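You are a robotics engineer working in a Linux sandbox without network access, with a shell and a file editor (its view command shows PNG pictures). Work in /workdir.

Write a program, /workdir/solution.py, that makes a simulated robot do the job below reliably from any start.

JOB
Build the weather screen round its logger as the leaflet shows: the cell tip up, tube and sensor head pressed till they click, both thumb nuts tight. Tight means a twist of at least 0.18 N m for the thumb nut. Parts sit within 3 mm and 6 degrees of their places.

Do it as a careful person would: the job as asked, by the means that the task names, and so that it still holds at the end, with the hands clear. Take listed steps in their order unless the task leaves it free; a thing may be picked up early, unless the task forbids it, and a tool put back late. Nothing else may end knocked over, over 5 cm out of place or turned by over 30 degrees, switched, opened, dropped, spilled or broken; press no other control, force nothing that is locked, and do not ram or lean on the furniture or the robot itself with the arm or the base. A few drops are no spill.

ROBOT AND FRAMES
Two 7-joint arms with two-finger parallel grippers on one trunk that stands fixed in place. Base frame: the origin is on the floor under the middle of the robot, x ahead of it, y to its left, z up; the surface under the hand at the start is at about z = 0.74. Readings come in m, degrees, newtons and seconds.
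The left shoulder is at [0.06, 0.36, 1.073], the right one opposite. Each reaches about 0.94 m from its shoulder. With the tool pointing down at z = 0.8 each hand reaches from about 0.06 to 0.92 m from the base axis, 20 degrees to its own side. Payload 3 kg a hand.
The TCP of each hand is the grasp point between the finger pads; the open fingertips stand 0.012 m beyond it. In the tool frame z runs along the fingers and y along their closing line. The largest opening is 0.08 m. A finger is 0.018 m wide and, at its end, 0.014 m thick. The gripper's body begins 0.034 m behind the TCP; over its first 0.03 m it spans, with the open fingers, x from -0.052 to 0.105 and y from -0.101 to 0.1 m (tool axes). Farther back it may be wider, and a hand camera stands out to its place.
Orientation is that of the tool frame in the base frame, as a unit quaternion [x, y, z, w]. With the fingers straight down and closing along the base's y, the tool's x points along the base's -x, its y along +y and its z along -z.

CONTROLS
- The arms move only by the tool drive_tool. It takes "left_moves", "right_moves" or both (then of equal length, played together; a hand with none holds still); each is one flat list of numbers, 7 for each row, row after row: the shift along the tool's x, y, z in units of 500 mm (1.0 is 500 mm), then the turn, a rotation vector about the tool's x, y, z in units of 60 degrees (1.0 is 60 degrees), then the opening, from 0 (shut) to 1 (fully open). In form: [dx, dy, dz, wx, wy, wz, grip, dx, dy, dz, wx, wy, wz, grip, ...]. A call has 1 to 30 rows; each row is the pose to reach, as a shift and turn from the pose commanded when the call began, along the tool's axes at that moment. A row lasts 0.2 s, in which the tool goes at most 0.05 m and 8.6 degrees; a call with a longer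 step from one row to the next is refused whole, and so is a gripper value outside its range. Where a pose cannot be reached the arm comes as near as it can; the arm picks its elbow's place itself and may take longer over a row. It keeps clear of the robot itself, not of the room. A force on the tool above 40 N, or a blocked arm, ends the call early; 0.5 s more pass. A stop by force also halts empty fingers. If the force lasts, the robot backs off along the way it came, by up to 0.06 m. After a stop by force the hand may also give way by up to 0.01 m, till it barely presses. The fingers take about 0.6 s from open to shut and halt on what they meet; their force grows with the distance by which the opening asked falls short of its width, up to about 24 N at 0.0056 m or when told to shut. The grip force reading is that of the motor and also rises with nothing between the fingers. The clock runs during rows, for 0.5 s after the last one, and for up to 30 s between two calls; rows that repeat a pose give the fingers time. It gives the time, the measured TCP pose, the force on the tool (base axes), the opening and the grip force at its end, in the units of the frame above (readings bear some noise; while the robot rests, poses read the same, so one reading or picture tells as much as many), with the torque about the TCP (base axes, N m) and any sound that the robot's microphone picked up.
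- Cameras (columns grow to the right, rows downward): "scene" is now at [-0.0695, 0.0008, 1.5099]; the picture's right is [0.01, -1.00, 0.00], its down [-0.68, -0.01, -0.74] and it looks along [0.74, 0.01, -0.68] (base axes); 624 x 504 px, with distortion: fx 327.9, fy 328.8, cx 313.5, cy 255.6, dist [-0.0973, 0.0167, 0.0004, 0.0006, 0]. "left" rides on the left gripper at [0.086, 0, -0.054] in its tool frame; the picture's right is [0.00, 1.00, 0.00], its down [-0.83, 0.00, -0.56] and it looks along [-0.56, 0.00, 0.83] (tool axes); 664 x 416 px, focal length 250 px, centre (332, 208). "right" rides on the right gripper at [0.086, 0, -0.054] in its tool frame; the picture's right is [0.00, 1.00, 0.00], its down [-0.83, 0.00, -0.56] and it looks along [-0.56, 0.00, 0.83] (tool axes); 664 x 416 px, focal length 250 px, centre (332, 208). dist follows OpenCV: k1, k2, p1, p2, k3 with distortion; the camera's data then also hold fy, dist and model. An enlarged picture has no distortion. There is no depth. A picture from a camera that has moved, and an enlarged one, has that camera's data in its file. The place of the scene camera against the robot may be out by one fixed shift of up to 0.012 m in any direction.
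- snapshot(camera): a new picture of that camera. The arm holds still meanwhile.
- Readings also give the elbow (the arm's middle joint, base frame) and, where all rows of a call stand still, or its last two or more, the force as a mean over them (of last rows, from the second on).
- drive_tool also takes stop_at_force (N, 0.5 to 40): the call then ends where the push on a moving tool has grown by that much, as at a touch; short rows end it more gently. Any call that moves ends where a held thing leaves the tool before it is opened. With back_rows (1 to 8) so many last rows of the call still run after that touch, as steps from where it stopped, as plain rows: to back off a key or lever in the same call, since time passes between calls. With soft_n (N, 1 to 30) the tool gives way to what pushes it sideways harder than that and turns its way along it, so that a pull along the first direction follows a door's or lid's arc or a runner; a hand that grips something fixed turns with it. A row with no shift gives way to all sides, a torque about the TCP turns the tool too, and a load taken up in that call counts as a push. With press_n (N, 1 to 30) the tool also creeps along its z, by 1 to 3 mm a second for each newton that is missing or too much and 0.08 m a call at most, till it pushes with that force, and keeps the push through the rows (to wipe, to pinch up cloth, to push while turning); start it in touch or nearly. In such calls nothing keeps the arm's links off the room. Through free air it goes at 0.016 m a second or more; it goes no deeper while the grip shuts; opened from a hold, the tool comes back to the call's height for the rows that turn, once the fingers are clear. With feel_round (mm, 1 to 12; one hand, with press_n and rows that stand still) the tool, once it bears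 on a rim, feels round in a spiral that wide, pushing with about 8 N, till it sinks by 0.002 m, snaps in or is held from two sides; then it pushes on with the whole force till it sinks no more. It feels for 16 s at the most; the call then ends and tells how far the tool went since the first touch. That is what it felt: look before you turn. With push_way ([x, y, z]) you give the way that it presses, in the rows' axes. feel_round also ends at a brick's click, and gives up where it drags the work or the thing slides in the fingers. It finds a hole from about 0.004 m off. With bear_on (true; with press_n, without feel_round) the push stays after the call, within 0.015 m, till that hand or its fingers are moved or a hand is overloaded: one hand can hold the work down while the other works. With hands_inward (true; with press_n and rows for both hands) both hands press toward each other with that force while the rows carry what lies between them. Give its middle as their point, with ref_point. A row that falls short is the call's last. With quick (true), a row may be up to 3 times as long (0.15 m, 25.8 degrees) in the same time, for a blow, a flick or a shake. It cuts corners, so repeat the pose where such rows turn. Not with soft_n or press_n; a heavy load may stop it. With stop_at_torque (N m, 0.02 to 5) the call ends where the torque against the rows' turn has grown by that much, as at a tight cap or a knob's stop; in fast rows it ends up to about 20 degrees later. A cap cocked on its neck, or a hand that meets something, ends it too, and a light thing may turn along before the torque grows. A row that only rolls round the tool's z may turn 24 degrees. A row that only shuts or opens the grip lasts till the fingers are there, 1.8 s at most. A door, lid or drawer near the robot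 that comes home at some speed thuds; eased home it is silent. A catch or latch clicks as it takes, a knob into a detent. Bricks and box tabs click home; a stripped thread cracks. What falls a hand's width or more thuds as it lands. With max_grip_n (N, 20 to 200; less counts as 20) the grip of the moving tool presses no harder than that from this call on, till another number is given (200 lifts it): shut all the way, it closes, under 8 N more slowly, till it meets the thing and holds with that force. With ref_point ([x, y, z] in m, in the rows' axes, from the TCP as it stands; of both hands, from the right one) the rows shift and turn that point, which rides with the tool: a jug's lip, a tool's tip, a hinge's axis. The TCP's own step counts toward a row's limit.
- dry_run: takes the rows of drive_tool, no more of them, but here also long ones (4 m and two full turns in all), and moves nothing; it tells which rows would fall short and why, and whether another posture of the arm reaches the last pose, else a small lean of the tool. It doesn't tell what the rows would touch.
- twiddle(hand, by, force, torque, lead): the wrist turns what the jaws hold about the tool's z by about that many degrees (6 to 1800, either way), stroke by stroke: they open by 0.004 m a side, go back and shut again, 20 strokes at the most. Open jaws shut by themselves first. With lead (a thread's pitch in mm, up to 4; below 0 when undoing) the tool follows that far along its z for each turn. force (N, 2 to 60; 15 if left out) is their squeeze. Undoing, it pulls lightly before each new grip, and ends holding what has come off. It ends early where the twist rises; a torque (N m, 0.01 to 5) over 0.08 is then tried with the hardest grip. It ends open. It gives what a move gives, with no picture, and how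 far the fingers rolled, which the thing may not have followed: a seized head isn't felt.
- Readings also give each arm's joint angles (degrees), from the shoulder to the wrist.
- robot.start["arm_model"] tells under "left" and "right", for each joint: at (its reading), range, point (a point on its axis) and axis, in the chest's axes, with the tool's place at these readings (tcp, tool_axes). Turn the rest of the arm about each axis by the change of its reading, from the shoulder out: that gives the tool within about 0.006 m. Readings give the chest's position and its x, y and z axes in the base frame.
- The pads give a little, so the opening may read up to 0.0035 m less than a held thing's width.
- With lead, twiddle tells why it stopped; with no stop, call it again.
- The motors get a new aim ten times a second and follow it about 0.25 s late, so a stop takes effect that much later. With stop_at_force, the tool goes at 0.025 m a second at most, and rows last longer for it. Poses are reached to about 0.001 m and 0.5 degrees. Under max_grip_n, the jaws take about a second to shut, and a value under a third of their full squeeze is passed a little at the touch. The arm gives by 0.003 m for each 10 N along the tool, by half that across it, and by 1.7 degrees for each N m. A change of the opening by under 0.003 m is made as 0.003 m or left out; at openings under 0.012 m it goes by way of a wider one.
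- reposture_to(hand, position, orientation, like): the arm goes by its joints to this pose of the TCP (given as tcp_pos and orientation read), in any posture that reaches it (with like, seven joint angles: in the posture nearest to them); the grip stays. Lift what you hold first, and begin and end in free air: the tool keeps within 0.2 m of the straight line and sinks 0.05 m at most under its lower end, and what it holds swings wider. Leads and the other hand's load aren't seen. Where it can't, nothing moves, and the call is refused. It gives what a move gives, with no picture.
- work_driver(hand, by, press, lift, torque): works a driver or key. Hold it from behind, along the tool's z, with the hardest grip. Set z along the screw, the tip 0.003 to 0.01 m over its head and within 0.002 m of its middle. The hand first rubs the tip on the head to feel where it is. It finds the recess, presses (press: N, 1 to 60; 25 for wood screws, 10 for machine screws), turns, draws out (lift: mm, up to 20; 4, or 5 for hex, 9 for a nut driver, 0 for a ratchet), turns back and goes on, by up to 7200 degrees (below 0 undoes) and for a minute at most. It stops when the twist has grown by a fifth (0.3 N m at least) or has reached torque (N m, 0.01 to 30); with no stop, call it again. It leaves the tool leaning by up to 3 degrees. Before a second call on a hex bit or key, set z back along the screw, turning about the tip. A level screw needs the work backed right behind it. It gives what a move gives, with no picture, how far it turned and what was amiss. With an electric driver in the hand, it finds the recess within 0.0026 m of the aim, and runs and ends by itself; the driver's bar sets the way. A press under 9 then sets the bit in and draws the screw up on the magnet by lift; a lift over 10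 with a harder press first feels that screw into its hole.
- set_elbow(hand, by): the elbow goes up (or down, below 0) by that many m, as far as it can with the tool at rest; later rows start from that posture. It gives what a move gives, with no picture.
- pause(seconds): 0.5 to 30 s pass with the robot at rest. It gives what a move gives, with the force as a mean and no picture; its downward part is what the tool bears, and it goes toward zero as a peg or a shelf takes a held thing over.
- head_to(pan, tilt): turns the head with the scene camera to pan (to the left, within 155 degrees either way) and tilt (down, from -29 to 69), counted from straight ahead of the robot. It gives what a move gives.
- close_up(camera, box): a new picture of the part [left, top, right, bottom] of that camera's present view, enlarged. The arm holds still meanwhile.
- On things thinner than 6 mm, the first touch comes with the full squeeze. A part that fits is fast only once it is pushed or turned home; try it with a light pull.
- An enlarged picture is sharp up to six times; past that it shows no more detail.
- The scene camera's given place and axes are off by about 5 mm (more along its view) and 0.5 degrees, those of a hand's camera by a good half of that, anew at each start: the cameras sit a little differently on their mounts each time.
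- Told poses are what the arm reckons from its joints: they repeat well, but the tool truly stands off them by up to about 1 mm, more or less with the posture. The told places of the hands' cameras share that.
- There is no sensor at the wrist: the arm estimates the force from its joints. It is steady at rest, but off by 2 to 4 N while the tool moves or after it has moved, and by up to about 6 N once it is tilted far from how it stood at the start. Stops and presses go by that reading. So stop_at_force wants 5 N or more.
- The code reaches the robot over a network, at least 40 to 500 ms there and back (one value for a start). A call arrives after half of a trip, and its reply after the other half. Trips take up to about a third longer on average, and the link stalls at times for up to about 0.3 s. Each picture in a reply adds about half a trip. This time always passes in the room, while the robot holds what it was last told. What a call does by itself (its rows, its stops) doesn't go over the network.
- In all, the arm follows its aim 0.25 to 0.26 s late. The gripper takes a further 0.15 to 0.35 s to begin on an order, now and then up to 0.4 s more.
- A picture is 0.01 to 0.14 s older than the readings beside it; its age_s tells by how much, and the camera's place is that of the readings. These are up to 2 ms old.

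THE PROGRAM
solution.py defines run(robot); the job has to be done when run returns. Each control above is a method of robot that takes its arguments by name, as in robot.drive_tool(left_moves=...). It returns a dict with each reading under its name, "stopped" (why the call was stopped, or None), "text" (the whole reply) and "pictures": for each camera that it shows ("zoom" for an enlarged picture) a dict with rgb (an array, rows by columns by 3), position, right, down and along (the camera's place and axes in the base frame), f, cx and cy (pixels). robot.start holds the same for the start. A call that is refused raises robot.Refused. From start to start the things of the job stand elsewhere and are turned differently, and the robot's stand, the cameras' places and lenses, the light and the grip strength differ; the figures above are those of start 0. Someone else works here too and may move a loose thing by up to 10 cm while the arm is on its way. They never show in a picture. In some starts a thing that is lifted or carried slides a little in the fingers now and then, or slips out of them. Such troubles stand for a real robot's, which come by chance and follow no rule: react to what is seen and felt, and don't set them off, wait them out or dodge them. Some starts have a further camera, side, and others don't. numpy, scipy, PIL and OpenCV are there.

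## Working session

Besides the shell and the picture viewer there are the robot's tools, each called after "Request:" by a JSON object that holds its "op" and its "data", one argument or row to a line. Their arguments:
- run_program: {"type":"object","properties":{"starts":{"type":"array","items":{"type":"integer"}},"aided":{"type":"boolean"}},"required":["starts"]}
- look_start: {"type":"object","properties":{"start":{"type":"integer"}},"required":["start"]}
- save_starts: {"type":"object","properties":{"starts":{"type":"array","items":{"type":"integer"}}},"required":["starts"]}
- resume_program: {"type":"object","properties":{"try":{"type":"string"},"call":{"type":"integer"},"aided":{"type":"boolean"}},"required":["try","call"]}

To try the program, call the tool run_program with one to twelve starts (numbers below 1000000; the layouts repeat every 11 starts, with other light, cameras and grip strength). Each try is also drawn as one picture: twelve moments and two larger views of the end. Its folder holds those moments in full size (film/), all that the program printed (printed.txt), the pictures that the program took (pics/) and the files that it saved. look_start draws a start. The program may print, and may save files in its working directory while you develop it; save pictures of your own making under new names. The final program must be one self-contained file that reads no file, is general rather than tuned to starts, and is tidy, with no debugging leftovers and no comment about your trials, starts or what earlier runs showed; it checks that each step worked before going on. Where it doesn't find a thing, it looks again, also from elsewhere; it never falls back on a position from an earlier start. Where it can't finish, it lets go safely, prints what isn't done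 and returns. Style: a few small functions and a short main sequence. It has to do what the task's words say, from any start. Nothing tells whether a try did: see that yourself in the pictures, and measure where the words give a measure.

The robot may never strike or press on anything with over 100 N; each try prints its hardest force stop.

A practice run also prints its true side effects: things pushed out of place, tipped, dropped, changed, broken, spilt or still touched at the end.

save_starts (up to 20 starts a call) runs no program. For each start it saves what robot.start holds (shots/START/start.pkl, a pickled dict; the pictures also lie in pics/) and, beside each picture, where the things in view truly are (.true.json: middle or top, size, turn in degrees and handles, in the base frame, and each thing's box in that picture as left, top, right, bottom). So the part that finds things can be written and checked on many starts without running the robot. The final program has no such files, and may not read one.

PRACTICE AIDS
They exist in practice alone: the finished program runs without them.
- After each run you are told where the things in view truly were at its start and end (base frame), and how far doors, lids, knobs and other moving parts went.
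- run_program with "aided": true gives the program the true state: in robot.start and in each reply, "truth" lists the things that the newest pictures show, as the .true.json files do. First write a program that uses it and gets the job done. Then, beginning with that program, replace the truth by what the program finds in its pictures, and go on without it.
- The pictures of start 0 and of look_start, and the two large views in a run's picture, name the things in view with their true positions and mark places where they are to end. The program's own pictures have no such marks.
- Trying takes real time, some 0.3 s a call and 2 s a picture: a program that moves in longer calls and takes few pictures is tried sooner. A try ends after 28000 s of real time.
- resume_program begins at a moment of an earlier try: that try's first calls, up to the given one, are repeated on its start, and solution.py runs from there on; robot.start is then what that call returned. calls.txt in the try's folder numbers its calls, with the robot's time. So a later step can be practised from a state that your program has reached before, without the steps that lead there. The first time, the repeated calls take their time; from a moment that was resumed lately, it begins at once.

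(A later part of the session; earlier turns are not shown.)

```bash
cd /workdir && cat dev/b_seeing.py
```

```text
# ---------------------------------------------------------------- seeing

class View:
    """A hand camera's picture. mount is how that camera sits off its told place (shift, turn);
    hands are the (position, orientation, boxes) of what stands in its way; white is its colour cast."""

    def __init__(self, picture, mount=np.zeros(6), hands=(), white=np.zeros(3)):
        self.picture, self.hands, self.f = picture, hands, picture['f']
        self.centre = np.array([picture['cx'], picture['cy']]) - 0.5
        self.image = cv2.GaussianBlur(picture['rgb'].astype(np.float32), (0, 0), 0.7)
        self.log = np.log(self.image + 10) - np.float32(white)
        self.told = Rot.from_matrix(np.array([picture[k] for k in ('right', 'down', 'along')]).T)
        self.remount(mount)

    def remount(self, mount):
        self.eye = self.picture['position'] + self.told.apply(mount[:3])
        self.axes = (self.told * Rot.from_rotvec(mount[3:])).as_matrix()

    @property
    def frame(self):
        """Axes with z along the middle line of sight and a level x."""
        ahead = unit(self.axes @ [*(np.array(self.image.shape[1::-1]) / 2 - self.centre), self.f])
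        across = unit(np.cross(ahead, Z))
        return Rot.from_matrix(np.c_[across, np.cross(ahead, across), ahead])

    def project(self, points):
        q = (points - self.eye) @ self.axes
        return q[..., :2] / np.maximum(q[..., 2:], 0.005) * self.f + self.centre

    def plane(self, height, step):
        """Rows of points on a level square that lies round the camera's axis at that height."""
        middle = self.eye + self.axes[:, 2] * (height - self.eye[2]) / self.axes[2, 2]
        offsets = np.arange(-0.3, 0.3, step)
        return middle + offsets[:, None] * X + offsets[:, None, None] * Y

    def scale(self, point):
        """Pixels to a millimetre at that point."""
        return self.f * MM / max((point - self.eye) @ self.axes[:, 2], 0.02)

    @cached_property
    def tints(self):
        """For each pixel, the number of the nearest colour in TINTS."""
        red, green, blue = self.log.transpose(2, 0, 1)
        table = red - green <= np.percentile(red - green, 25)
        colour = np.stack([green - np.median(green[table]), red - green, blue - green], -1)
        return np.argmin([np.linalg.norm((colour - tint) * [0.5, 1, 1], axis=-1) for _, tint in TINTS], 0)

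    def mask(self, colour):
        return np.float32([name == colour for name, _ in TINTS])[self.tints]

    def frames(self, uv):
        return ((uv > 3) & (uv < np.array(self.image.shape[1::-1]) - 4)).all(-1)

    def shows(self, points):
        """Whether the points lie in the picture, with no hand in front of them."""
        shown = self.frames(self.project(points))
        for pos, rot, boxes in self.hands:
            eye, rays = rot.inv().apply(self.eye - pos), (points - self.eye) @ rot.as_matrix() + 1e-9
            for low, high in boxes:
                a, b = (low - eye) / rays, (high - eye) / rays
                enter, leave = np.minimum(a, b).max(-1), np.maximum(a, b).min(-1)
                shown &= (enter > leave) | (enter < 0) | (enter > 1)
        return shown


def sample(image, uv):
    grid = uv.astype(np.float32).reshape(-1, uv.shape[-2], 2)
    values = cv2.remap(image, grid, None, cv2.INTER_LINEAR, borderMode=cv2.BORDER_REPLICATE)
    return values.reshape(uv.shape[:-1] + image.shape[2:])


def outline(view, thing, others=()):
    """The thing's lines that nothing hides: points in its own axes, and their normals in the picture."""
    local, tangent, outward = thing.edges(view.eye).transpose(1, 0, 2)
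    start = thing.world(local + 0.4 * MM * outward)
    keep = view.shows(start)
    rays = start[keep, None] + unit(view.eye - start[keep])[:, None] * np.arange(1, 140, 1.5)[:, None] * MM
    near = [t for t in (thing, *others) if span(t.pos, thing.pos) < 0.2]
    keep[keep] = ~np.any([t.contains(rays).any(1) for t in near], 0)
    along = unit(view.project(thing.world(local + 1e-4 * tangent)) - view.project(thing.world(local)))
    return local[keep], along[keep, ::-1] * [1, -1]


def steps_over(**ranges):
    """All combinations of shifts (x, y, z, in mm) and turns (rx, ry, rz, in degrees), each (limit, step)."""
    values = []
    for name, size in zip(('x', 'y', 'z', 'rx', 'ry', 'rz'), (MM,) * 3 + (DEG,) * 3):
        limit, step = ranges.get(name, (0, 1))
        values.append(np.arange(-limit, limit + step / 2, step) * size)
    return np.array(list(itertools.product(*values)))


def search(views, thing, steps, coarse, others=(), axes=LEVEL):
    """Of the given steps (shift, turn), the one that lays the thing's outline best on the pictures."""
    spins = Rot.from_rotvec(axes.apply(steps[:, 3:])).as_matrix().transpose(0, 2, 1)
    pivots = (thing.pivot + axes.apply(steps[:, :3]))[:, None]
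    score = -0.03 * ((steps / (steps.max(0) + 1e-9)) ** 2).sum(1)
    for view in views:
        local, normal = (a[::1 + len(a) // 250] for a in outline(view, thing, others))
        if len(local) > 7:
            uv = view.project((thing.world(local) - thing.pivot) @ spins + pivots)
            width = max(1.0, 0.7 * coarse * view.scale(thing.pivot))
            smooth = cv2.GaussianBlur(view.log, (0, 0), width / 2)
            change = np.linalg.norm(sample(smooth, uv + width * normal) - sample(smooth, uv - width * normal), axis=-1)
            score += (np.tanh(change / 0.5) * view.frames(uv)).sum(1) / max(len(local), 80)
    return thing.moved(steps[score.argmax()], axes)


def match(view, thing, lines, reach):
    """The picture's edges within reach pixels of the thing's lines, as (point, normal, pixel)."""
    local, normal = lines
    uv, s = view.project(thing.world(local)), np.arange(-reach - 1.5, reach + 1.6, 0.5)
    across = uv[:, None] + s[:, None] * normal[:, None]
    beside = (normal[:, ::-1] * [1, -1])[:, None]
    colour = np.mean([sample(view.image, across + k * beside) for k in (-1.5, 0, 1.5)], 0)
    slope, s = np.linalg.norm(colour[:, 4:] - colour[:, :-4], axis=2), s[3:-3]
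    before, here, after = slope[:, :-2], slope[:, 1:-1], slope[:, 2:]
    peaks = here * (here >= before) * (here >= after) * (here > 9)
    pick = np.arange(len(uv)), (peaks * np.exp(-(s / reach) ** 2)).argmax(1)
    bend = np.minimum(before[pick] - 2 * here[pick] + after[pick], -1e-6)
    offset = s[pick[1]] + 0.25 * (before[pick] - after[pick]) / bend
    found = (peaks[pick] > 0) & view.frames(uv)
    return local[found], normal[found], (uv + offset[:, None] * normal)[found]


def misfit(view, thing, edges):
    local, normal, seen = edges
    return ((view.project(thing.world(local)) - seen) * normal).sum(1)


def tempered(errors, scale):
    """Errors whose squares grow only slowly beyond scale, so that stray edges count little."""
    return np.sign(errors) * np.sqrt(np.log1p((errors / scale) ** 2))


def refine(views, thing, slack, others=(), axes=LEVEL):
    """Fits the outline; slack is how far (3 in mm, 3 in degrees) the pose may be out along the axes.
    Gives the thing and the share of its outline that lies on edges."""
    slack, x = np.array(slack) * np.repeat([MM, DEG], 3), np.zeros(6)
    sights = [(v, outline(v, thing, others), v.scale(thing.pivot)) for v in views]
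    sights = [sight for sight in sights if len(sight[1][0]) > 11]
    if not sights:
        return thing, 0.0
    for mm in (2.0, 1.2, 0.7, 0.4, 0.4):
        reaches = [max(mm * pixels, 1 + 1.5 * mm) for _, _, pixels in sights]
        found = [(view, match(view, thing.moved(x * slack, axes), lines, reach), reach, len(lines[0]))
                 for (view, lines, _), reach in zip(sights, reaches)]

        def errors(x):
            trial = thing.moved(x * slack, axes)
            return np.concatenate([x] + [
                tempered(misfit(view, trial, edges), reach / 3) * mm * np.sqrt(250 / max(count, 50))
                for view, edges, reach, count in found])
        x = least_squares(errors, x, max_nfev=10).x
    thing = thing.moved(x * slack, axes)
    good = sum((abs(misfit(view, thing, edges)) < reach / 2).sum() for view, edges, reach, _ in found)
    return thing, good / sum(count for *_, count in found)


def best(fits):
    return max(fits, key=lambda fit: fit[1], default=(None, 0))


def blobs(view, kind, ground, height=None):
    """Places on the ground over which, at that height, the picture has the colour and size of the kind."""
    radius, colour, height = SOLIDS[kind].radius, LOOKS[kind][0], height or LOOKS[kind][1] * MM
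    plane = view.plane(ground, radius / 5) + height * Z
    ink = cv2.GaussianBlur(view.mask(colour), (0, 0), view.scale(plane.mean((0, 1))) * radius / MM / 10)
    ink, seen = sample(ink, view.project(plane)), np.float32(view.shows(plane))
    r = np.hypot(*np.mgrid[-9:10, -9:10]) / 5

    def mean(kernel):
        kernel = np.float32(kernel / kernel.sum())
        cover = cv2.filter2D(seen, -1, kernel)
        return cv2.filter2D(ink * seen, -1, kernel) / np.maximum(cover, 0.01), cover
    (inner, cover), (outer, _) = mean((r < 0.95) & (r >= 0.4 * (radius > 0.03))), mean((r > 1.15) & (r < 1.8))
    contrast = (inner - outer) * (cover > 0.8)
    peaks = (contrast >= cv2.dilate(contrast, np.ones((11, 11)))) & (contrast > 0.35)
    return plane[peaks][np.argsort(-contrast[peaks])] - height * Z


def with_rods(view, base):
    """Turns the base so that its rods lie on the two upright streaks."""
    points = base.pos + round_z(360)[:, None] * ROD_X + np.arange(34, 134, 4)[:, None] * MM * Z
    side = unit(np.cross(points - view.eye, Z)) * 5.5 * MM
    here, left, right = (sample(view.log, view.project(points + k * side)) for k in (0, 1, -1))
    streak = np.tanh(np.minimum(*(np.linalg.norm(here - s, axis=-1) for s in (left, right))) / 0.3)
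    return base.at(base.pos, turn(Z, streak.mean(1).reshape(2, -1).sum(0).argmax() - 180))


def with_holes(views, thing):
    """Turns a ring or roof about its axis so that its holes lie on the spots in its plain top, if any show."""
    rims = round_z(16) * np.array([2.4, 4.4])[:, None, None] * MM
    points = thing.world(round_z(720)[:, None, None] * ROD_X + PLATE_TOP * Z + rims)
    score = 0
    for view in views:
        inner, outer = sample(view.log, view.project(points)).transpose(1, 0, 2, 3)
        plain = np.median(outer, 1, keepdims=True)
        spot, clutter = (np.tanh(np.linalg.norm(c - plain, axis=-1) / 0.2).mean(1) for c in (inner, outer))
        score += (np.maximum(spot - 1.5 * clutter, 0) * view.shows(points).all((1, 2))).reshape(2, -1).sum(0)
    if score.max() < 0.15:
        return thing
    near = score.argmax() + np.arange(-6, 7)
    yaw = np.average(near / 2, weights=np.maximum(score[near % 360] - score.max() / 2, 0))
    return thing.at(thing.pos, thing.rot * turn(Z, half_turn(yaw)))


def standing(view, thing, others=(), slack=1.0):
    """Measures a part that stands near where it is thought to be, at a height known to slack mm."""
    step, lean = 2 if thing.wide else 1, 1.5 * (thing.kind == 'tube')
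    thing = search([view], thing, steps_over(x=(10 * step, step), y=(10 * step, step)), step, others)
    thing, quality = refine([view], thing, [5, 5, slack, lean, lean, 0], others)
    if thing.kind == 'base':
        return refine([view], with_rods(view, thing), [5, 5, slack, 0, 0, 5], others)
    return with_holes([view], thing) if thing.wide else thing, quality


def attitudes(thing):
    """Ways in which a dropped part comes to rest: a plate aslant, others on their side, a nut also on its head."""
    if thing.wide:
        return [turn(way, slope) for way in round_z(6) for slope in (7, 16)]
    return [turn(way, 90) for way in round_z(12)] + [turn(X, 180)] * (thing.kind == 'nut')


def toppled(view, thing, others):
    """Measures a dropped part, which may lean on something."""
    half, fits = thing.solid.height / 2, []
    for rot in attitudes(thing):
        guess = thing.at(thing.middle - rot.apply(half * Z), rot)
        guess.pos[2] += thing.extent(Z)[0] - guess.extent(Z)[0]
        for step, angle, slope in (max(half / MM / 6, 5 if thing.wide else 2), 8, 0), (1, 2, 12):
            steps = steps_over(x=(5 * step, step), y=(5 * step, step), ry=(slope, 12), rz=(2 * angle, angle))
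            guess = search([view], guess, steps, step, others, turn(Z, heading(guess.axis)))
        fits.append(refine([view], guess, [3, 3, 2, 3, 3, 5], others))
    thing, quality = refine([view], best(fits)[0], [3, 3, 1, 3, 3, 5], others)
    return with_holes([view], thing) if thing.wide else thing, quality


def wrong_way_round(view, thing):
    """Whether a cell's silver band, which is at its tip, shows at the other end. A spacer's ends are alike:
    its top is the one toward the robot."""
    if thing.kind != 'cell':
        return thing.kind == 'spacer' and not thing.upright and thing.axis[0] > 0
    around = turn(Z, heading(thing.local(view.eye))).apply(round_z(18)[np.arange(-2, 3)]) * thing.solid.radius
    wall = thing.world(around + np.array([3.5, 5, 19.3, 20.8])[:, None, None] * MM * Z)
    foot, tip = (sample(view.log, view.project(wall)) @ [0.5, -1, 0.5]).reshape(2, -1).mean(1)
    return tip > foot + 0.05


def resting(view, thing, others):
    """Measures a loose part, which may have fallen over."""
    guess = thing if thing.plumb else thing.at(np.r_[thing.middle[:2], thing.extent(Z)[0]], LEVEL)
    seen, quality = standing(view, guess, others, 0.5)
    if quality < (0.65 if thing.wide else 0.75) or not thing.plumb:
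        fallen, rival = toppled(view, thing, others)
        if rival > max(quality + 0.08, 0.55):
            seen, quality = fallen, rival
    if wrong_way_round(view, seen):
        seen = seen.at(seen.world(seen.solid.height * Z), seen.rot * turn(X, 180))
    return seen, quality


def in_fingers(view, thing, tool, others):
    """Measures a held part, which may have slid or swung between the fingers."""
    fits = [(thing, 0), (search([view], thing, steps_over(x=(8, 1), z=(8, 1), ry=(20, 2.5)), 1, others, tool), 0)]
    for _ in range(2):
        fits = [refine([view], guess, [2, 1.5, 2, 0.7, 3, 0.7], others, tool) for guess, _ in fits]
    stayed, slid = fits
    return slid if slid[1] > stayed[1] + 0.05 else stayed


def circle(view, image, thing, radius, height):
    """The image's values on a level circle round the thing's axis."""
    return sample(image, view.project(thing.world(round_z(24) * radius + height * Z)))


def looks_right(view, thing):
    """Whether the thing has its kind's colour; a ring also has a hole where the roof has none."""
    colour, height = LOOKS[thing.kind]
    body, middle = (circle(view, view.mask(colour), thing, k * thing.solid.radius, height * MM) for k in (0.7, 0.15))
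    return body.mean() > 0.5 and (not thing.wide or (middle.mean() > 0.5) == (thing.kind == 'roof'))


def on_ground(view, kind, places, table):
    """Things of that kind at those places, on the table or on a board by the colour round them."""
    for place in places:
        thing = Thing(kind, place)
        board, bare = (circle(view, view.mask(name), thing, thing.solid.radius + 9 * MM, 0).mean()
                       for name in ('board', 'table'))
        thing.pos[2] = table + BOARD * (board > 0.5 * bare and not thing.wide)
        if board + bare > 0.45:
            yield thing


def stands_out(view, thing):
    """How much more of the thing has its kind's colour than of what lies round it."""
    radii = np.array([0.6 * thing.solid.radius, 1.3 * np.hypot(thing.solid.radius, thing.solid.height / 2)])
    points = thing.middle + view.frame.apply(round_z(24)) * radii[:, None, None]
    inside, outside = sample(view.mask(LOOKS[thing.kind][0]), view.project(points)).mean(1)
    return inside - outside


def parts_in(view, kind, table, others):
    """The parts of that kind that stand in the picture. More is asked of grey ones, since shadows are grey too."""
    places = blobs(view, kind, table + BOARD / 2)[:30]
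    fits = [standing(view, thing, others) for thing in on_ground(view, kind, places, table)]
    return [(thing, quality) for thing, quality in fits
            if quality > (0.45 if kind == 'tube' else 0.6) and looks_right(view, thing)
            and (LOOKS[kind][0] != 'grey' or stands_out(view, thing) > 0.45)]


def fallen_in(view, kind, table, others):
    """The parts of that kind that have fallen over or lean on something in the picture."""
    places = blobs(view, kind, table + BOARD / 2, min(SOLIDS[kind].radius, 20 * MM))[:12]
    fits = [resting(view, thing, others) for thing in on_ground(view, kind, places, table)]
    return [(thing, quality) for thing, quality in fits if not thing.plumb
            and (not thing.wide or quality > 0.6)
            and (LOOKS[kind][0] != 'grey' or quality > 0.8 and stands_out(view, thing) > 0.65)]


def bare_places(view, table):
    """Places in the picture with nothing but the table round them."""
    places = lattice(np.arange(0.5, 0.9, 0.04), np.arange(-0.5, 0.5, 0.04), [table])
    points = places[:, None] + np.concatenate([round_z(16) * r for r in (0.01, 0.025, 0.04)])
    return places[(sample(view.mask('table'), view.project(points)) * view.shows(points)).mean(1) > 0.95]


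def boards_in(view, table):
    """Points on the tops of the boards in the picture."""
    points = view.plane(table, 4 * MM)
    wood = cv2.medianBlur(view.mask('board'), 5)
    top, bottom = (sample(wood, view.project(p)) * view.shows(p) > 0.5 for p in (points + BOARD * Z, points))
    return points[top & bottom] + BOARD * Z


def align(view, thing, others=()):
    """Shifts the view across its line of sight till it shows the thing just where that is reckoned to be;
    says whether it shows there."""
    eye = view.eye
    view.eye = eye + thing.pos - search([view], thing, steps_over(x=(3, 1), y=(2, 1)), 1, others, view.frame).pos
    seen, quality = refine([view], thing, [1, 1, 0.2, 0, 0, 0], others, view.frame)
    view.eye = view.eye + thing.pos - seen.pos if quality > 0.35 else eye
    return quality > 0.35


def triangulate(views, part, others):
    """Where the part is by these views; each counts most for the level direction across its line of sight."""
    rows, values = [0.15 * np.eye(3)], [0 * Z]
    for view in views:
        eye = view.eye
        if align(view, part, others):
            rows.append(view.frame.as_matrix().T * [[1], [0.2], [0]])
            values.append(rows[-1] @ (eye - view.eye))
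    shift = np.linalg.lstsq(np.concatenate(rows), np.concatenate(values), rcond=None)[0]
    return part.at(part.pos + shift, with_holes(views, part).rot if part.wide else part.rot)


def calibrate(views, base):
    """How the camera sits on its mount, and where the base is, from views of it from several sides."""
    slack, x = np.array([5, 5, 5, 1, 1, 1, 20, 20, 20, 0, 0, 10]) * np.tile(np.repeat([MM, DEG], 3), 2), np.zeros(12)
    fits = [standing(view, base, slack=5)[0] for view in views]
    for reach in (3.0, 2.0, 1.5):
        edges = [match(view, fit, outline(view, fit), reach) for view, fit in zip(views, fits)]

        def errors(x, scale):
            for view in views:
                view.remount((x * slack)[:6])
            trial = base.moved((x * slack)[6:])
            return np.concatenate([x] + [tempered(misfit(v, trial, e), scale) for v, e in zip(views, edges)])
        for scale in 8 * reach / 3, reach / 3:
            x = least_squares(errors, x, args=(scale,)).x
        fits = [base.moved((x * slack)[6:])] * len(views)
    quality = (abs(errors(x)[12:]) < 1).sum() / sum(len(outline(view, fits[0])[0]) for view in views)
    return (x * slack)[:6], fits[0], quality
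```

```bash
cd /workdir && cat dev/c_hands.py dev/d_job.py | head -c 29000
```

```text
# ---------------------------------------------------------------- the hands

FULL_OPENING = 80 * MM


def pointing(yaw, pitch):
    """The tool straight down, then pitched forward about its closing line and turned about the upright."""
    return turn(Z, yaw) * turn(Y, -pitch) * turn(Y, 180)


def hand_boxes(width):
    """Fingers, palm, camera and wrist as boxes (low corner, high corner) in the tool's axes."""
    y = width / 2 / MM
    finger = np.array([[(-6, y, 4), (6, y + 15, 12)], [(-9.5, y, -12), (9.5, y + 15, 8.5)],
                       [(-11, y + 6, -19), (11, y + 19, -12)], [(-12, y + 10, -36), (12, y + 29, -19)]])
    body = [[(-52, -102, -160), (35, 102, -35)], [(35, -25, -90), (105, 25, -35)], [(-50, -50, -270), (50, 50, -110)]]
    return np.sort(np.concatenate([finger, finger * [1, -1, 1], body]), axis=1) * MM


def hand_depth(rot, width):
    """How far the hand reaches under its TCP when it is turned so."""
    return -(hand_boxes(width) * rot.inv().apply(Z)).min(1).sum(1).min()


class Hand:
    """One arm with its gripper and camera."""

    def __init__(self, robot, side):
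        self.robot, self.side, self.sign = robot, side, 1 if side == 'left' else -1
        self.shoulder = np.array([0.06, 0.36 * self.sign, 1.073])
        self.mount, self.white = np.zeros(6), np.zeros(3)  # of its camera, as in View
        self.held = None  # the part in its fingers, in the tool's axes
        self.source = None  # the tool's pose when it took that part
        self.clicked = False
        self.read(robot.start)
        self.opening, self.aim = self.width, self.pos
        self.lens = robot.start['pictures'][side]
        self.eye = self.rot.inv().apply(self.lens['position'] - self.pos)
        self.gaze = self.rot.inv() * View(self.lens).told

    def read(self, reply):
        self.pos = np.array(reply[self.side + '_tcp_pos'])
        self.rot = Rot.from_quat(reply[self.side + '_orientation'])
        self.width, self.joints = reply[self.side + '_grip_width'], reply[self.side + '_joint angles']
        self.clicked |= any(line.startswith('heard') and ('snap' in line or 'click' in line)
                            for line in reply['text'].splitlines())
        return reply

    @property
    def part(self):
        return self.held.at(self.pos + self.rot.apply(self.held.pos), self.rot * self.held.rot)

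    @part.setter
    def part(self, thing):
        self.held = thing.at(self.rot.inv().apply(thing.pos - self.pos), self.rot.inv() * thing.rot)

    def wrist(self, pos, rot):
        """Where the forearm ends at that pose."""
        axis = rot.apply(Z)
        return pos - 0.207 * axis + 0.088 * unit(np.cross(axis, np.cross(self.shoulder - pos, axis)))

    def spare_reach(self, pos, rot):
        """How much farther the arm could stretch at that pose."""
        return 0.718 - np.linalg.norm(self.wrist(pos, rot) - self.shoulder)

    def clearance(self, pos, rot, opening, points, table):
        """How near the arm at that pose comes to the points or the table; gaps to low things count threefold."""
        low, high = hand_boxes(opening).transpose(1, 2, 0)[..., None]
        local = rot.inv().apply(points - pos).T[:, None]
        gaps = np.maximum(low - local, local - high).max(0).min(0) * np.where(points[:, 2] < table + 11 * MM, 3, 1)
        forearm = np.linspace(self.wrist(pos, rot), self.shoulder, 12)[:4]
        return min(gaps.min(), cdist(forearm, points).min() - 0.06, 3 * (pos[2] - hand_depth(rot, opening) - table))

    def drive(self, pos=None, rot=None, step=45 * MM, rest=1, **options):
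        """One straight move, with some rows of rest at its end. The arm stops a little off the place that it
        is sent to, its aim, from which the next move counts."""
        pos = self.aim if pos is None else pos
        shift = self.rot.inv().apply(pos - self.aim)
        spin = 0 * Z if rot is None else (self.rot.inv() * rot).as_rotvec() / DEG
        count = int(np.clip(np.ceil(max(np.linalg.norm(shift) / step, np.linalg.norm(spin) / 8)), 1, 30 - rest))
        shares = np.minimum(np.arange(1, count + rest + 1) / count, 1)
        rows = [[*shift * s / 0.5, *spin * s / 60, min(self.opening / FULL_OPENING, 1)] for s in shares]
        reply = self.read(self.robot.drive_tool(**{self.side + '_moves': np.ravel(rows).tolist()}, **options))
        self.aim = (pos + self.pos) / 2 if np.linalg.norm(pos - self.pos) < 1.3 * MM else self.pos
        if self.held and self.width / MM < GRIPS[self.held.kind].width / 2:
            kind, self.held = self.held.kind, None
            raise Setback(f'the {kind} slipped out of the fingers')
        return reply

    def move(self, pos, rot=None, within=2 * MM):
        """Goes through free air, slowly where that is downward, till the tool is that near the pose."""
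        rot = self.rot if rot is None else rot
        for _ in range(4):
            if np.linalg.norm(pos - self.pos) + 0.03 * (rot * self.rot.inv()).magnitude() < within:
                return
            downward = self.pos[2] - pos[2] > span(pos, self.pos)
            if self.drive(pos, rot, (12 if downward else 45) * MM, rest=2)['stopped']:
                break
        if np.linalg.norm(pos - self.pos) > within + 3 * MM:
            raise Blocked(f'the {self.side} hand did not get where it was sent')

    def travel(self, pos, rot, height, opening):
        """Up to the height, across while empty fingers take that opening, and down to the pose."""
        far = span(pos, self.pos) > 15 * MM or (rot * self.rot.inv()).magnitude() > 8 * DEG
        if far:
            self.move(self.pos + max(height - self.pos[2], 0) * Z, within=10 * MM)
        self.opening = 0 if self.held else opening
        if far:
            self.move(pos + max(height - pos[2], 0) * Z, rot, within=6 * MM)
        self.move(pos, rot)

    @property
    def wound(self):
        """Whether the shoulder has wound itself up, its first joint against its third."""
        return abs(self.joints[2]) > 45

    def unwind(self):
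        like = [self.joints[0] + self.joints[2], self.joints[1], 0, *self.joints[3:]]
        self.read(self.robot.reposture_to(hand=self.side, position=self.pos.tolist(),
                                          orientation=self.rot.as_quat().tolist(), like=like))
        self.aim = self.pos

    def grip(self, opening):
        self.opening = opening
        self.held = None if opening else self.held
        self.drive(rest=0)

    def lower(self, by, step, force=10):
        """Goes straight down till it meets that force; gives how far it came."""
        start = self.pos[2]
        self.drive(self.aim - by * Z, step=step, stop_at_force=force)
        return start - self.pos[2]

    def press(self, force, **options):
        self.drive(rest=12, press_n=force, push_way=self.rot.inv().apply(-Z).tolist(), **options)

    def screw(self, degrees):
        """Turns the nut between the fingers down; says whether it is tight."""
        reply = self.read(self.robot.twiddle(hand=self.side, by=degrees, lead=LEAD, torque=TWIST, force=15))
        self.opening, self.aim = self.width, self.pos
        return 'torque' in (reply['stopped'] or '')

    def viewpoint(self, point, distance, yaw, pitch, raised=0):
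        """The pose from which the camera sees the point, that many degrees from its axis toward the fingers."""
        rot = pointing(yaw, pitch)
        ray = (rot * self.gaze * turn(X, -raised)).apply(Z)
        return point - distance * ray - rot.apply(self.eye), rot

    def picture(self, point, field):
        """An enlarged picture that shows about field metres round the point, from top to bottom."""
        q = (self.rot * self.gaze).inv().apply(point - self.pos - self.rot.apply(self.eye)) - self.mount[:3]
        size = np.array(self.lens['rgb'].shape[1::-1])
        half = size / 2 * np.clip(field * self.lens['f'] / q[2] / size[1], 1 / 6, 0.98)
        middle = np.clip(q[:2] / q[2] * self.lens['f'] + [self.lens['cx'], self.lens['cy']], half, size - half)
        box = np.rint(np.r_[middle - half, middle + half]).astype(int).tolist()
        return self.robot.close_up(camera=self.side, box=box)['pictures']['zoom']


# ---------------------------------------------------------------- the job

# Spots of the table that a hand looks at, y toward its own side, in the order in which it tries them.
SPOTS = [(0.66, 0.3), (0.87, 0.3), (0.76, 0.0), (0.6, 0.05), (0.9, 0.1), (0.58, 0.45), (0.86, 0.5)]
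# Views of the base for calibration: distance, yaw toward the other side, pitch.
ROUND_THE_BASE = [(0.38, 46, 22), (0.23, 70, 5), (0.23, 60, 35), (0.23, -20, 35), (0.25, -20, 5)]
ATTEMPTS = 5


class Job:
    """The two hands and what is known of the table."""

    def __init__(self, robot):
        self.robot, self.hands = robot, [Hand(robot, 'right'), Hand(robot, 'left')]
        self.troubles = Setback, robot.Refused, ValueError, cv2.error
        self.base = Thing('base', TABLE * Z)
        self.loose = []  # the parts that have been seen and are not yet on the base
        self.boards = np.zeros((0, 3))  # points on their tops
        self.missed = set()  # the kinds of which a part may have fallen over
        self.snags = []  # in the present step: what the fingers met, and what turned out to be no part

    @property
    def table(self):
        return self.base.pos[2]

    def other(self, hand):
        return self.hands[hand is self.hands[0]]

    def look(self, hand, point, field):
        hands = [(h.pos, h.rot, hand_boxes(h.width)) for h in self.hands]
        return View(hand.picture(point, field), hand.mount, hands, hand.white)

    def travel(self, hand, pos, rot, opening=FULL_OPENING):
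        hanging = max(25, GRIPS[hand.held.kind].height if hand.held else 0) * MM
        try:
            hand.travel(pos, rot, self.table + self.base.top + hanging + 20 * MM, opening)
        except Blocked:
            self.snags.append([hand.wrist(pos, rot)])
            raise

    def park(self, hand):
        self.travel(hand, np.array([0.55, 0.35 * hand.sign, self.table + 0.28]), pointing(0, 0))

    def watch(self, hand, beside=0):
        """Brings the hand to where it sees the top of the rods, across the other hand's heading."""
        yaw = -hand.sign * np.clip(46 - hand.sign * beside, 32, 80)
        self.travel(hand, *hand.viewpoint(self.base.world(ROD_TOP * Z), 0.4, yaw, 22, 9))
        if hand.wound:
            hand.unwind()

    def view_of(self, hand, spot):
        point = np.array([spot[0], spot[1] * hand.sign, self.table])
        yaw = heading(point - hand.shoulder)
        self.travel(hand, *hand.viewpoint(point, 0.37, yaw, -10 if span(point, hand.shoulder) < 0.83 else 0))
        return self.look(hand, point, 0.3)

    def find_base(self):
        for spot, hand in itertools.product(sorted(SPOTS, key=lambda spot: spot[1]), self.hands):
            self.park(self.other(hand))
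            view = self.view_of(hand, spot)
            fits = [standing(view, self.base.at(place, LEVEL), slack=5) for place in blobs(view, 'base', self.table)]
            base, quality = best(fits)
            if quality > 0.45:
                self.base = base
                return
        raise Setback('the base was not found')

    def calibrate(self, hand):
        self.park(self.other(hand))
        middle, views = self.base.world(0.07 * Z), []
        for distance, yaw, pitch in ROUND_THE_BASE:
            self.travel(hand, *hand.viewpoint(middle, distance, -hand.sign * yaw, pitch))
            views.append(self.look(hand, middle, 0.19))
        hand.mount, self.base, quality = calibrate(views, self.base)
        if quality < 0.5:
            raise Setback(f'the {hand.side} camera could not be calibrated')
        white = np.median([circle(view, view.log, self.base, 30 * MM, DISC_TOP) for view in views], (0, 1))
        hand.white = hand.white + white - white[1]

    def survey(self, hand, spot):
        """Looks at a spot of the table and brings what is known of it up to date."""
        view = self.view_of(hand, spot)
        self.loose = [t for t in self.loose if not view.shows(t.middle + t.solid.radius * round_z(4)).all()]
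        self.boards = np.concatenate([self.boards[~view.shows(self.boards)], boards_in(view, self.table)])
        found = [fit for kind in GRIPS for fit in parts_in(view, kind, self.table, [self.base])]
        found += [fit for kind in sorted(self.missed) for fit in fallen_in(view, kind, self.table, [self.base])]
        for thing, _ in sorted(found, key=lambda fit: -fit[1]):
            if not any(thing.overlaps(known) for known in self.loose + [self.base]):
                self.loose.append(thing)

    # ------------------------------------------------------------ taking a part

    def obstacles(self, things, near):
        """Points on the things, the boards and the snags round a place, and under what overhangs."""
        points = np.concatenate([thing.surface for thing in things] + [self.boards] + self.snags)
        points = np.concatenate([points, points - 35 * MM * Z])
        points = points[(points[:, 2] > self.table) & (np.hypot(*(points - near).T[:2]) < 0.35)]
        return np.concatenate([points, [near - Z]])

    def strain(self, hand, rot, pos, opening, points, ample=8 * MM):
        """How awkward that pose is for the hand; infinite where it cannot be had."""
        reach, askew = min(hand.spare_reach(pos + up * Z, rot) for up in (0, 0.06)), heading(-rot.apply(X))
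        room = hand.clearance(pos, rot, opening, points, self.table) if reach > 2 * MM and abs(askew) < 95 else 0
        if room < 2 * MM:
            return np.inf
        return 3 * max(0, 1 - reach / 0.02) ** 2 + 5 * max(0, 1 - room / ample) ** 2 + (askew / 50) ** 2

    def grasp(self, hand, rot, part, points):
        """The cost, the TCP's place and the opening to take the part, if need be with the edges of the pads."""
        pos, opening = part.grasp(rot)
        pos[2] = max(pos[2], self.table + FINGERTIPS)
        for shift in 0, 5, -5:
            shifted = pos + shift * MM * np.cross(rot.apply(Y), Z)
            cost = self.strain(hand, rot, shifted, opening, points, 14 * MM)
            if cost < np.inf:
                return cost + abs(shift), shifted, opening
        return np.inf, pos, opening

    def ways_on(self, hand, part, step, points):
        """Ways to take a standing part and put it on, as (cost, orientation at the part, at the base).
        Its holes tell how a plate has to be turned; other parts go on best square to the rods' line."""
        grip, yaws = GRIPS[part.kind], np.arange(-88, 89, 8)
        pos, opening = self.seat(step, step.leave + grip.height).pos, (grip.width + grip.leave) * MM
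        stack = self.base.surface[self.base.surface[:, 2] > pos[2] - 0.06]
        slant = LEVEL if part.plumb else Rot.from_rotvec(np.cross(Z, part.axis))
        for pitch in range(10, 41, 5):
            here = [slant * pointing(yaw, pitch) for yaw in yaws]
            there = [pointing(yaw, pitch) for yaw in half_turn(yaws + self.base.yaw - (part.yaw if part.wide else 90))]
            first = [self.grasp(hand, rot, part, points)[0] for rot in here]
            second = [self.strain(hand, rot, pos, opening, stack, 6 * MM) for rot in there]
            for i in range(len(yaws)):
                j = i if part.wide else np.argmin(second + (yaws / 15) ** 2)
                yield first[i] + second[j] + ((pitch - 15) / 20) ** 2, here[i], there[j]

    def ways_up(self, hand, part, points):
        """Ways to take a fallen part, best those from which the hand can pitch it farthest toward upright.
        A short one that is hemmed in may be taken askew or by its ends."""
        asides = (0, 12, -12, 24, -24, 90, 78, 102) if part.solid.height < 0.04 else (0,)
        for aside, back, pitch in itertools.product(asides, (0, 180), range(-42, 23, 8)):
            rot = pointing(heading(part.axis) + aside + back, pitch)
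            gain = max((pointing(0, last) * rot.inv()).apply(part.axis)[2] for last in (25, -42))
            askew = abs(np.sin(2 * np.arcsin(0.999 * rot.apply(Y) @ part.axis)))
            yield self.grasp(hand, rot, part, points)[0] - 30 * gain + 15 * askew, rot, None

    def plan(self, part, step):
        """The hand for this part and how it is turned at the part and at the base, or None."""
        if any(span(part.middle, snag[0]) < 8 * MM for snag in self.snags):
            return None
        points = self.obstacles([t for t in self.loose + [self.base] if t is not part], part.pos)
        for hand in sorted(self.hands, key=lambda h: span(h.shoulder, part.pos)):
            ways = self.ways_on(hand, part, step, points) if part.upright else self.ways_up(hand, part, points)
            cost, here, there = min(ways, key=lambda way: way[0])
            if cost < np.inf:
                return hand, here, there

    def choose(self, step):
        """A part for this step that can be taken, a fallen one first; looks round if none is known."""
        for spot, hand in [(None, None)] + list(itertools.product(SPOTS, self.hands)):
            if spot:
                self.missed.add(step.kind)
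                self.watch(self.other(hand))
                self.survey(hand, spot)
            for part in sorted(self.loose, key=lambda t: (t.plumb, span(t.pos, self.base.pos))):
                plan = part.kind == step.kind and self.plan(part, step)
                if plan:
                    return part, *plan
        self.snags.clear()
        raise Setback(f'no {step.kind} was found within reach')

    def approach(self, step):
        """Brings a hand to just over a part, and looks again till that stays where it was seen."""
        for _ in range(8):
            part, hand, here, there = self.choose(step)
            if part.upright:
                self.watch(self.other(hand), heading(-there.apply(X)))
            else:
                self.park(self.other(hand))
            if hand.wound:
                self.watch(hand)
            pos, opening = part.grasp(here)
            self.travel(hand, np.r_[pos[:2], part.extent(Z)[1] + 24 * MM], here, opening)
            self.loose.remove(part)
            others = self.loose + [self.base]
            seen, quality = resting(self.look(hand, part.middle, part.field), part, others)
            cost, pos, _ = self.grasp(hand, here, seen, self.obstacles(others, pos))
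            swing, spin = np.linalg.norm(seen.axis - part.axis) / DEG, abs(half_turn(seen.yaw - part.yaw))
            turned = max(swing, spin) > 4 if part.wide else swing > 11
            if quality < 0.5:
                self.snags.append([part.middle])
                self.survey(hand, part.pos[:2] * [1, hand.sign])
            elif turned or span(seen.pivot, part.pivot) > 7 * MM or cost == np.inf:
                self.loose.append(seen)
            else:
                return hand, seen, pos, there
        raise Setback(f'the {step.kind} did not stay where it was seen')

    def take(self, hand, part, pos):
        """Grips the part with the TCP at that place, and lifts it."""
        hand.move(np.r_[pos[:2], hand.pos[2] - 4 * MM], within=1.1 * MM)
        way, opening = hand.pos[2] - pos[2], hand.opening
        if hand.lower(way if part.upright else way + 4 * MM, 3 * MM) < way - 3 * MM:
            tips = lattice([0], [opening / 2 + 7 * MM, -opening / 2 - 7 * MM], [14 * MM])
            self.snags.append(hand.pos + hand.rot.apply(tips))
            raise Setback(f'the fingers met something on the way down to the {part.kind}')
        hand.grip(0)
        widths = np.array([GRIPS[part.kind].width * MM] + [part.solid.height - MM] * (not part.upright))
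        if abs(hand.width - widths).min() > 3 * MM:
            hand.grip(opening)
            raise Setback(f'the fingers did not close on the {part.kind}')
        hand.part, hand.source = part, (hand.pos, hand.rot)
        hand.drive(hand.pos + 0.03 * Z, step=8 * MM, rest=0)

    def set_down(self, hand, pos, rot):
        self.travel(hand, pos + 15 * MM * Z, rot)
        hand.lower(18 * MM, 1.5 * MM)
        self.let_go(hand)

    def ways_down(self, hand, place):
        """Ways to let the held part go over that place, best those in which it is low and well short of tipping."""
        points, opening = self.obstacles(self.loose + [self.base], place), hand.width + 10 * MM
        for rot in itertools.starmap(pointing, itertools.product(range(-90, 91, 30), range(-70, 56, 5))):
            part = hand.held.at(rot.apply(hand.held.pos), rot * hand.held.rot)
            lean, hanging = np.arccos(0.9999 * part.axis[2]) / part.solid.tipping, -part.extent(Z)[0]
            pos = place + max(hanging, hand_depth(rot, opening) + 5 * MM) * Z
            cost = self.strain(hand, rot, pos, opening, points) - 40 * span(pos, self.base.pos)
            cost += 100 * max(0, -hand.sign * hand.wrist(pos, rot)[1])
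            yield cost + 40 * lean ** 2 + (pos[2] - place[2] - hanging) / MM + 6 * abs(part.axis[1]), pos, rot

    def stand_up(self, hand):
        """Turns the held part as near to upright as the hand can, and lets it settle on the bare table."""
        places = sorted(bare_places(self.view_of(hand, (0.64, 0.15)), self.table), key=lambda p: span(p, hand.shoulder))
        ways = [way for place in places[:30:3] for way in self.ways_down(hand, place) if way[0] < np.inf]
        if not ways:
            raise Setback('there is no room on the table')
        _, pos, rot = min(ways, key=lambda way: way[0])
        self.missed.add(hand.held.kind)
        self.set_down(hand, pos, rot)
        self.survey(hand, pos[:2] * [1, hand.sign])

    def fetch(self, step):
        """Takes a part for this step, after standing it up if need be; gives the hand and its way at the base."""
        for _ in range(6):
            hand, part, pos, there = self.approach(step)
            self.take(hand, part, pos)
            if part.upright:
                return hand, there
            self.stand_up(hand)
        raise Setback(f'the {step.kind} would not stand')

    # ------------------------------------------------------------ putting it on

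    def seat(self, step, height):
        return Thing(step.kind, self.base.world(np.array([step.x, 0, height]) * MM), self.base.rot)

    def holding_at(self, hand, goal, rot):
        """The pose of the tool, near that orientation, in which the held part is at the goal."""
        part = rot * hand.held.rot
        rot = Rot.from_rotvec(np.cross(part.apply(Z), goal.axis)) * rot
        if goal.wide:
            rot = turn(Z, half_turn(goal.yaw - heading((rot * hand.held.rot).apply(X)))) * rot
        return goal.pos - rot.apply(hand.held.pos), rot

    def anchor(self, views, places, part):
        """Corrects the views by the base, and finely by its posts at these places; two also give its turn."""
        posts = self.base.posts(*places)
        if not any([align(view, self.base, [part]) for view in views]):
            raise Setback('the base is not where it was')
        for view in views:
            align(view, posts, [self.base, part])
        if len(places) > 1:
            self.base.rot = refine(views, posts, [1, 1, 0.2, 0, 0, 1], [self.base, part])[0].rot

    def sight(self, hand, step):
        """Measures the part in the fingers, and then with both cameras where it is against what it goes onto."""
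        part = hand.part
        foot = part.world(0.2 * part.solid.height * Z)
        views = [self.look(h, foot, part.field) for h in (hand, self.other(hand))]
        part, quality = in_fingers(views[0], part, hand.rot, [self.base])
        if quality < 0.5:
            raise Setback(f'the {part.kind} does not sit right in the fingers')
        offset = part.pos - views[0].eye
        self.anchor(views, RODS if part.wide else [step.x], part)
        hand.part = triangulate(views, part.at(views[0].eye + offset, part.rot), [self.base])

    def line_up(self, hand, step, rot):
        """Brings the held part to just over the place where it goes on."""
        height = ROD_TOP / MM + 12
        self.travel(hand, *self.holding_at(hand, self.seat(step, height), rot))
        for _ in range(5):
            self.sight(hand, step)
            pos, rot = self.holding_at(hand, self.seat(step, height), hand.rot)
            if np.linalg.norm(pos - hand.pos) < 2.5 * MM and (rot * hand.rot.inv()).magnitude() < 3 * DEG:
                return hand.move(*self.holding_at(hand, self.seat(step, step.mouth + 4), rot), within=1.1 * MM)
            hand.move(pos, rot, within=1.2 * MM)
        raise Setback(f'the {step.kind} could not be lined up')

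    def short_of(self, hand, height):
        return hand.part.pos[2] - self.table - height * MM

    def sink(self, hand, height, pace, within, feel):
        """Lowers the held part to that height, in mm; where it meets something, it may feel round for the way."""
        if self.short_of(hand, height) > 0:
            hand.lower(self.short_of(hand, height), pace * MM, force=11)
        if feel and self.short_of(hand, height) > within * MM:
            hand.press(10, feel_round=3)
        return self.short_of(hand, height) < within * MM

    def insert(self, hand, step, rot):
        """Puts the held part onto its rod or into its socket; after a miss it lifts it and looks again."""
        for attempt in range(4):
            self.line_up(hand, step, rot)
            if self.sink(hand, step.mouth - 5, 1.5, 1.5, attempt) and self.sink(hand, step.leave, 3, 6, attempt):
                return
            hand.move(hand.pos + (15 * MM - self.short_of(hand, step.mouth)) * Z)
        raise Setback(f'the {step.kind} did not go on')

    def let_go(self, hand):
        grip, above = GRIPS[hand.held.kind], hand.pos + 0.04 * Z
        hand.grip(max(hand.width, grip.width * MM) + grip.leave * MM)
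        hand.move(above, within=5 * MM)

    def height_of(self, step):
        """How high over its home the part of this step is seen; infinite where it is not seen."""
        part = self.seat(step, step.home)
        for hand in sorted(self.hands, key=lambda h: -span(h.pos, part.pos)):
            view = self.look(hand, part.world(part.solid.height / 2 * Z), part.field)
            align(view, self.base, [part])
            seen, quality = refine([view], part, [0.5, 0.5, 4, 1, 1, 1], [self.base])
            if quality > 0.4:
                return seen.pos[2] - part.pos[2]
        return np.inf

    def is_home(self, step):
        return abs(self.height_of(step)) < 2 * MM

    def push_home(self, hand, step):
        """Presses on the part's top with shut fingers."""
        hand.grip(0)
        hand.move(self.seat(step, step.home).world((SOLIDS[step.kind].height + 25 * MM) * Z), within=1.1 * MM)
        hand.lower(15 * MM, 1.5 * MM)
        hand.press(30)
        hand.move(hand.pos + 0.04 * Z)

    def fit(self, step):
        hand, rot = self.fetch(step)
        hand.clicked = step.kind not in CLICKING
        self.insert(hand, step, rot)
        if not hand.clicked:
            hand.press(28)
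        self.let_go(hand)
        if not hand.clicked:
            self.push_home(hand, step)
        if not hand.clicked:
            raise Setback(f'the {step.kind} did not click')

    def locate(self):
        """Measures the base anew with both cameras, in case it has been pushed or moved."""
        for hand in self.hands:
            self.watch(hand)
        base = self.base
        for field, limit, step in (0.2, 16, 1), (0.4, 120, 4), (0.2, 6, 1):
            views = [self.look(hand, base.world(0.08 * Z), field) for hand in self.hands]
            base = search(views, base, steps_over(x=(limit, step), y=(limit, step)), step)
            base, _ = refine(views, base, [3, 3, 0, 0, 0, 0])
            if step == 1 and all([align(view, base) for view in views]):
                rods = search(views, base.posts(*RODS), steps_over(rz=(30, 1)), 1, [base])
                self.base = base.at(base.pos, refine(views, rods, [1, 1, 0.2, 0, 0, 2], [base])[0].rot)
                return
        raise Setback('the base is not where it was')

    def tighten(self, step):
        """Turns the nut down, centring the fingers on it now and then, till it takes the full twist."""
        nut = self.seat(step, (step.home + step.mouth) / 2)
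        self.base.pieces = [(s, at) for s, at in self.base.pieces if s is not nut.solid or at[0] * step.x < 0]
        hand = min(self.hands, key=lambda h: span(h.shoulder, nut.pos))
        self.watch(self.other(hand))
        rot = pointing(heading(nut.pos - hand.shoulder), 0)
        self.travel(hand, nut.world(63 * MM * Z), rot, 40 * MM)
        nut = search([self.look(hand, nut.pivot, nut.field)], nut, steps_over(z=(4, 1)), 1, [self.base])
        for _ in range(9):
            nut, _ = refine([self.look(hand, nut.pivot, nut.field)], nut, [3, 3, 2, 0, 0, 0], [self.base])
            hand.move(nut.grasp(rot)[0], rot, within=1.1 * MM)
            if hand.screw(480):
                hand.move(h
```

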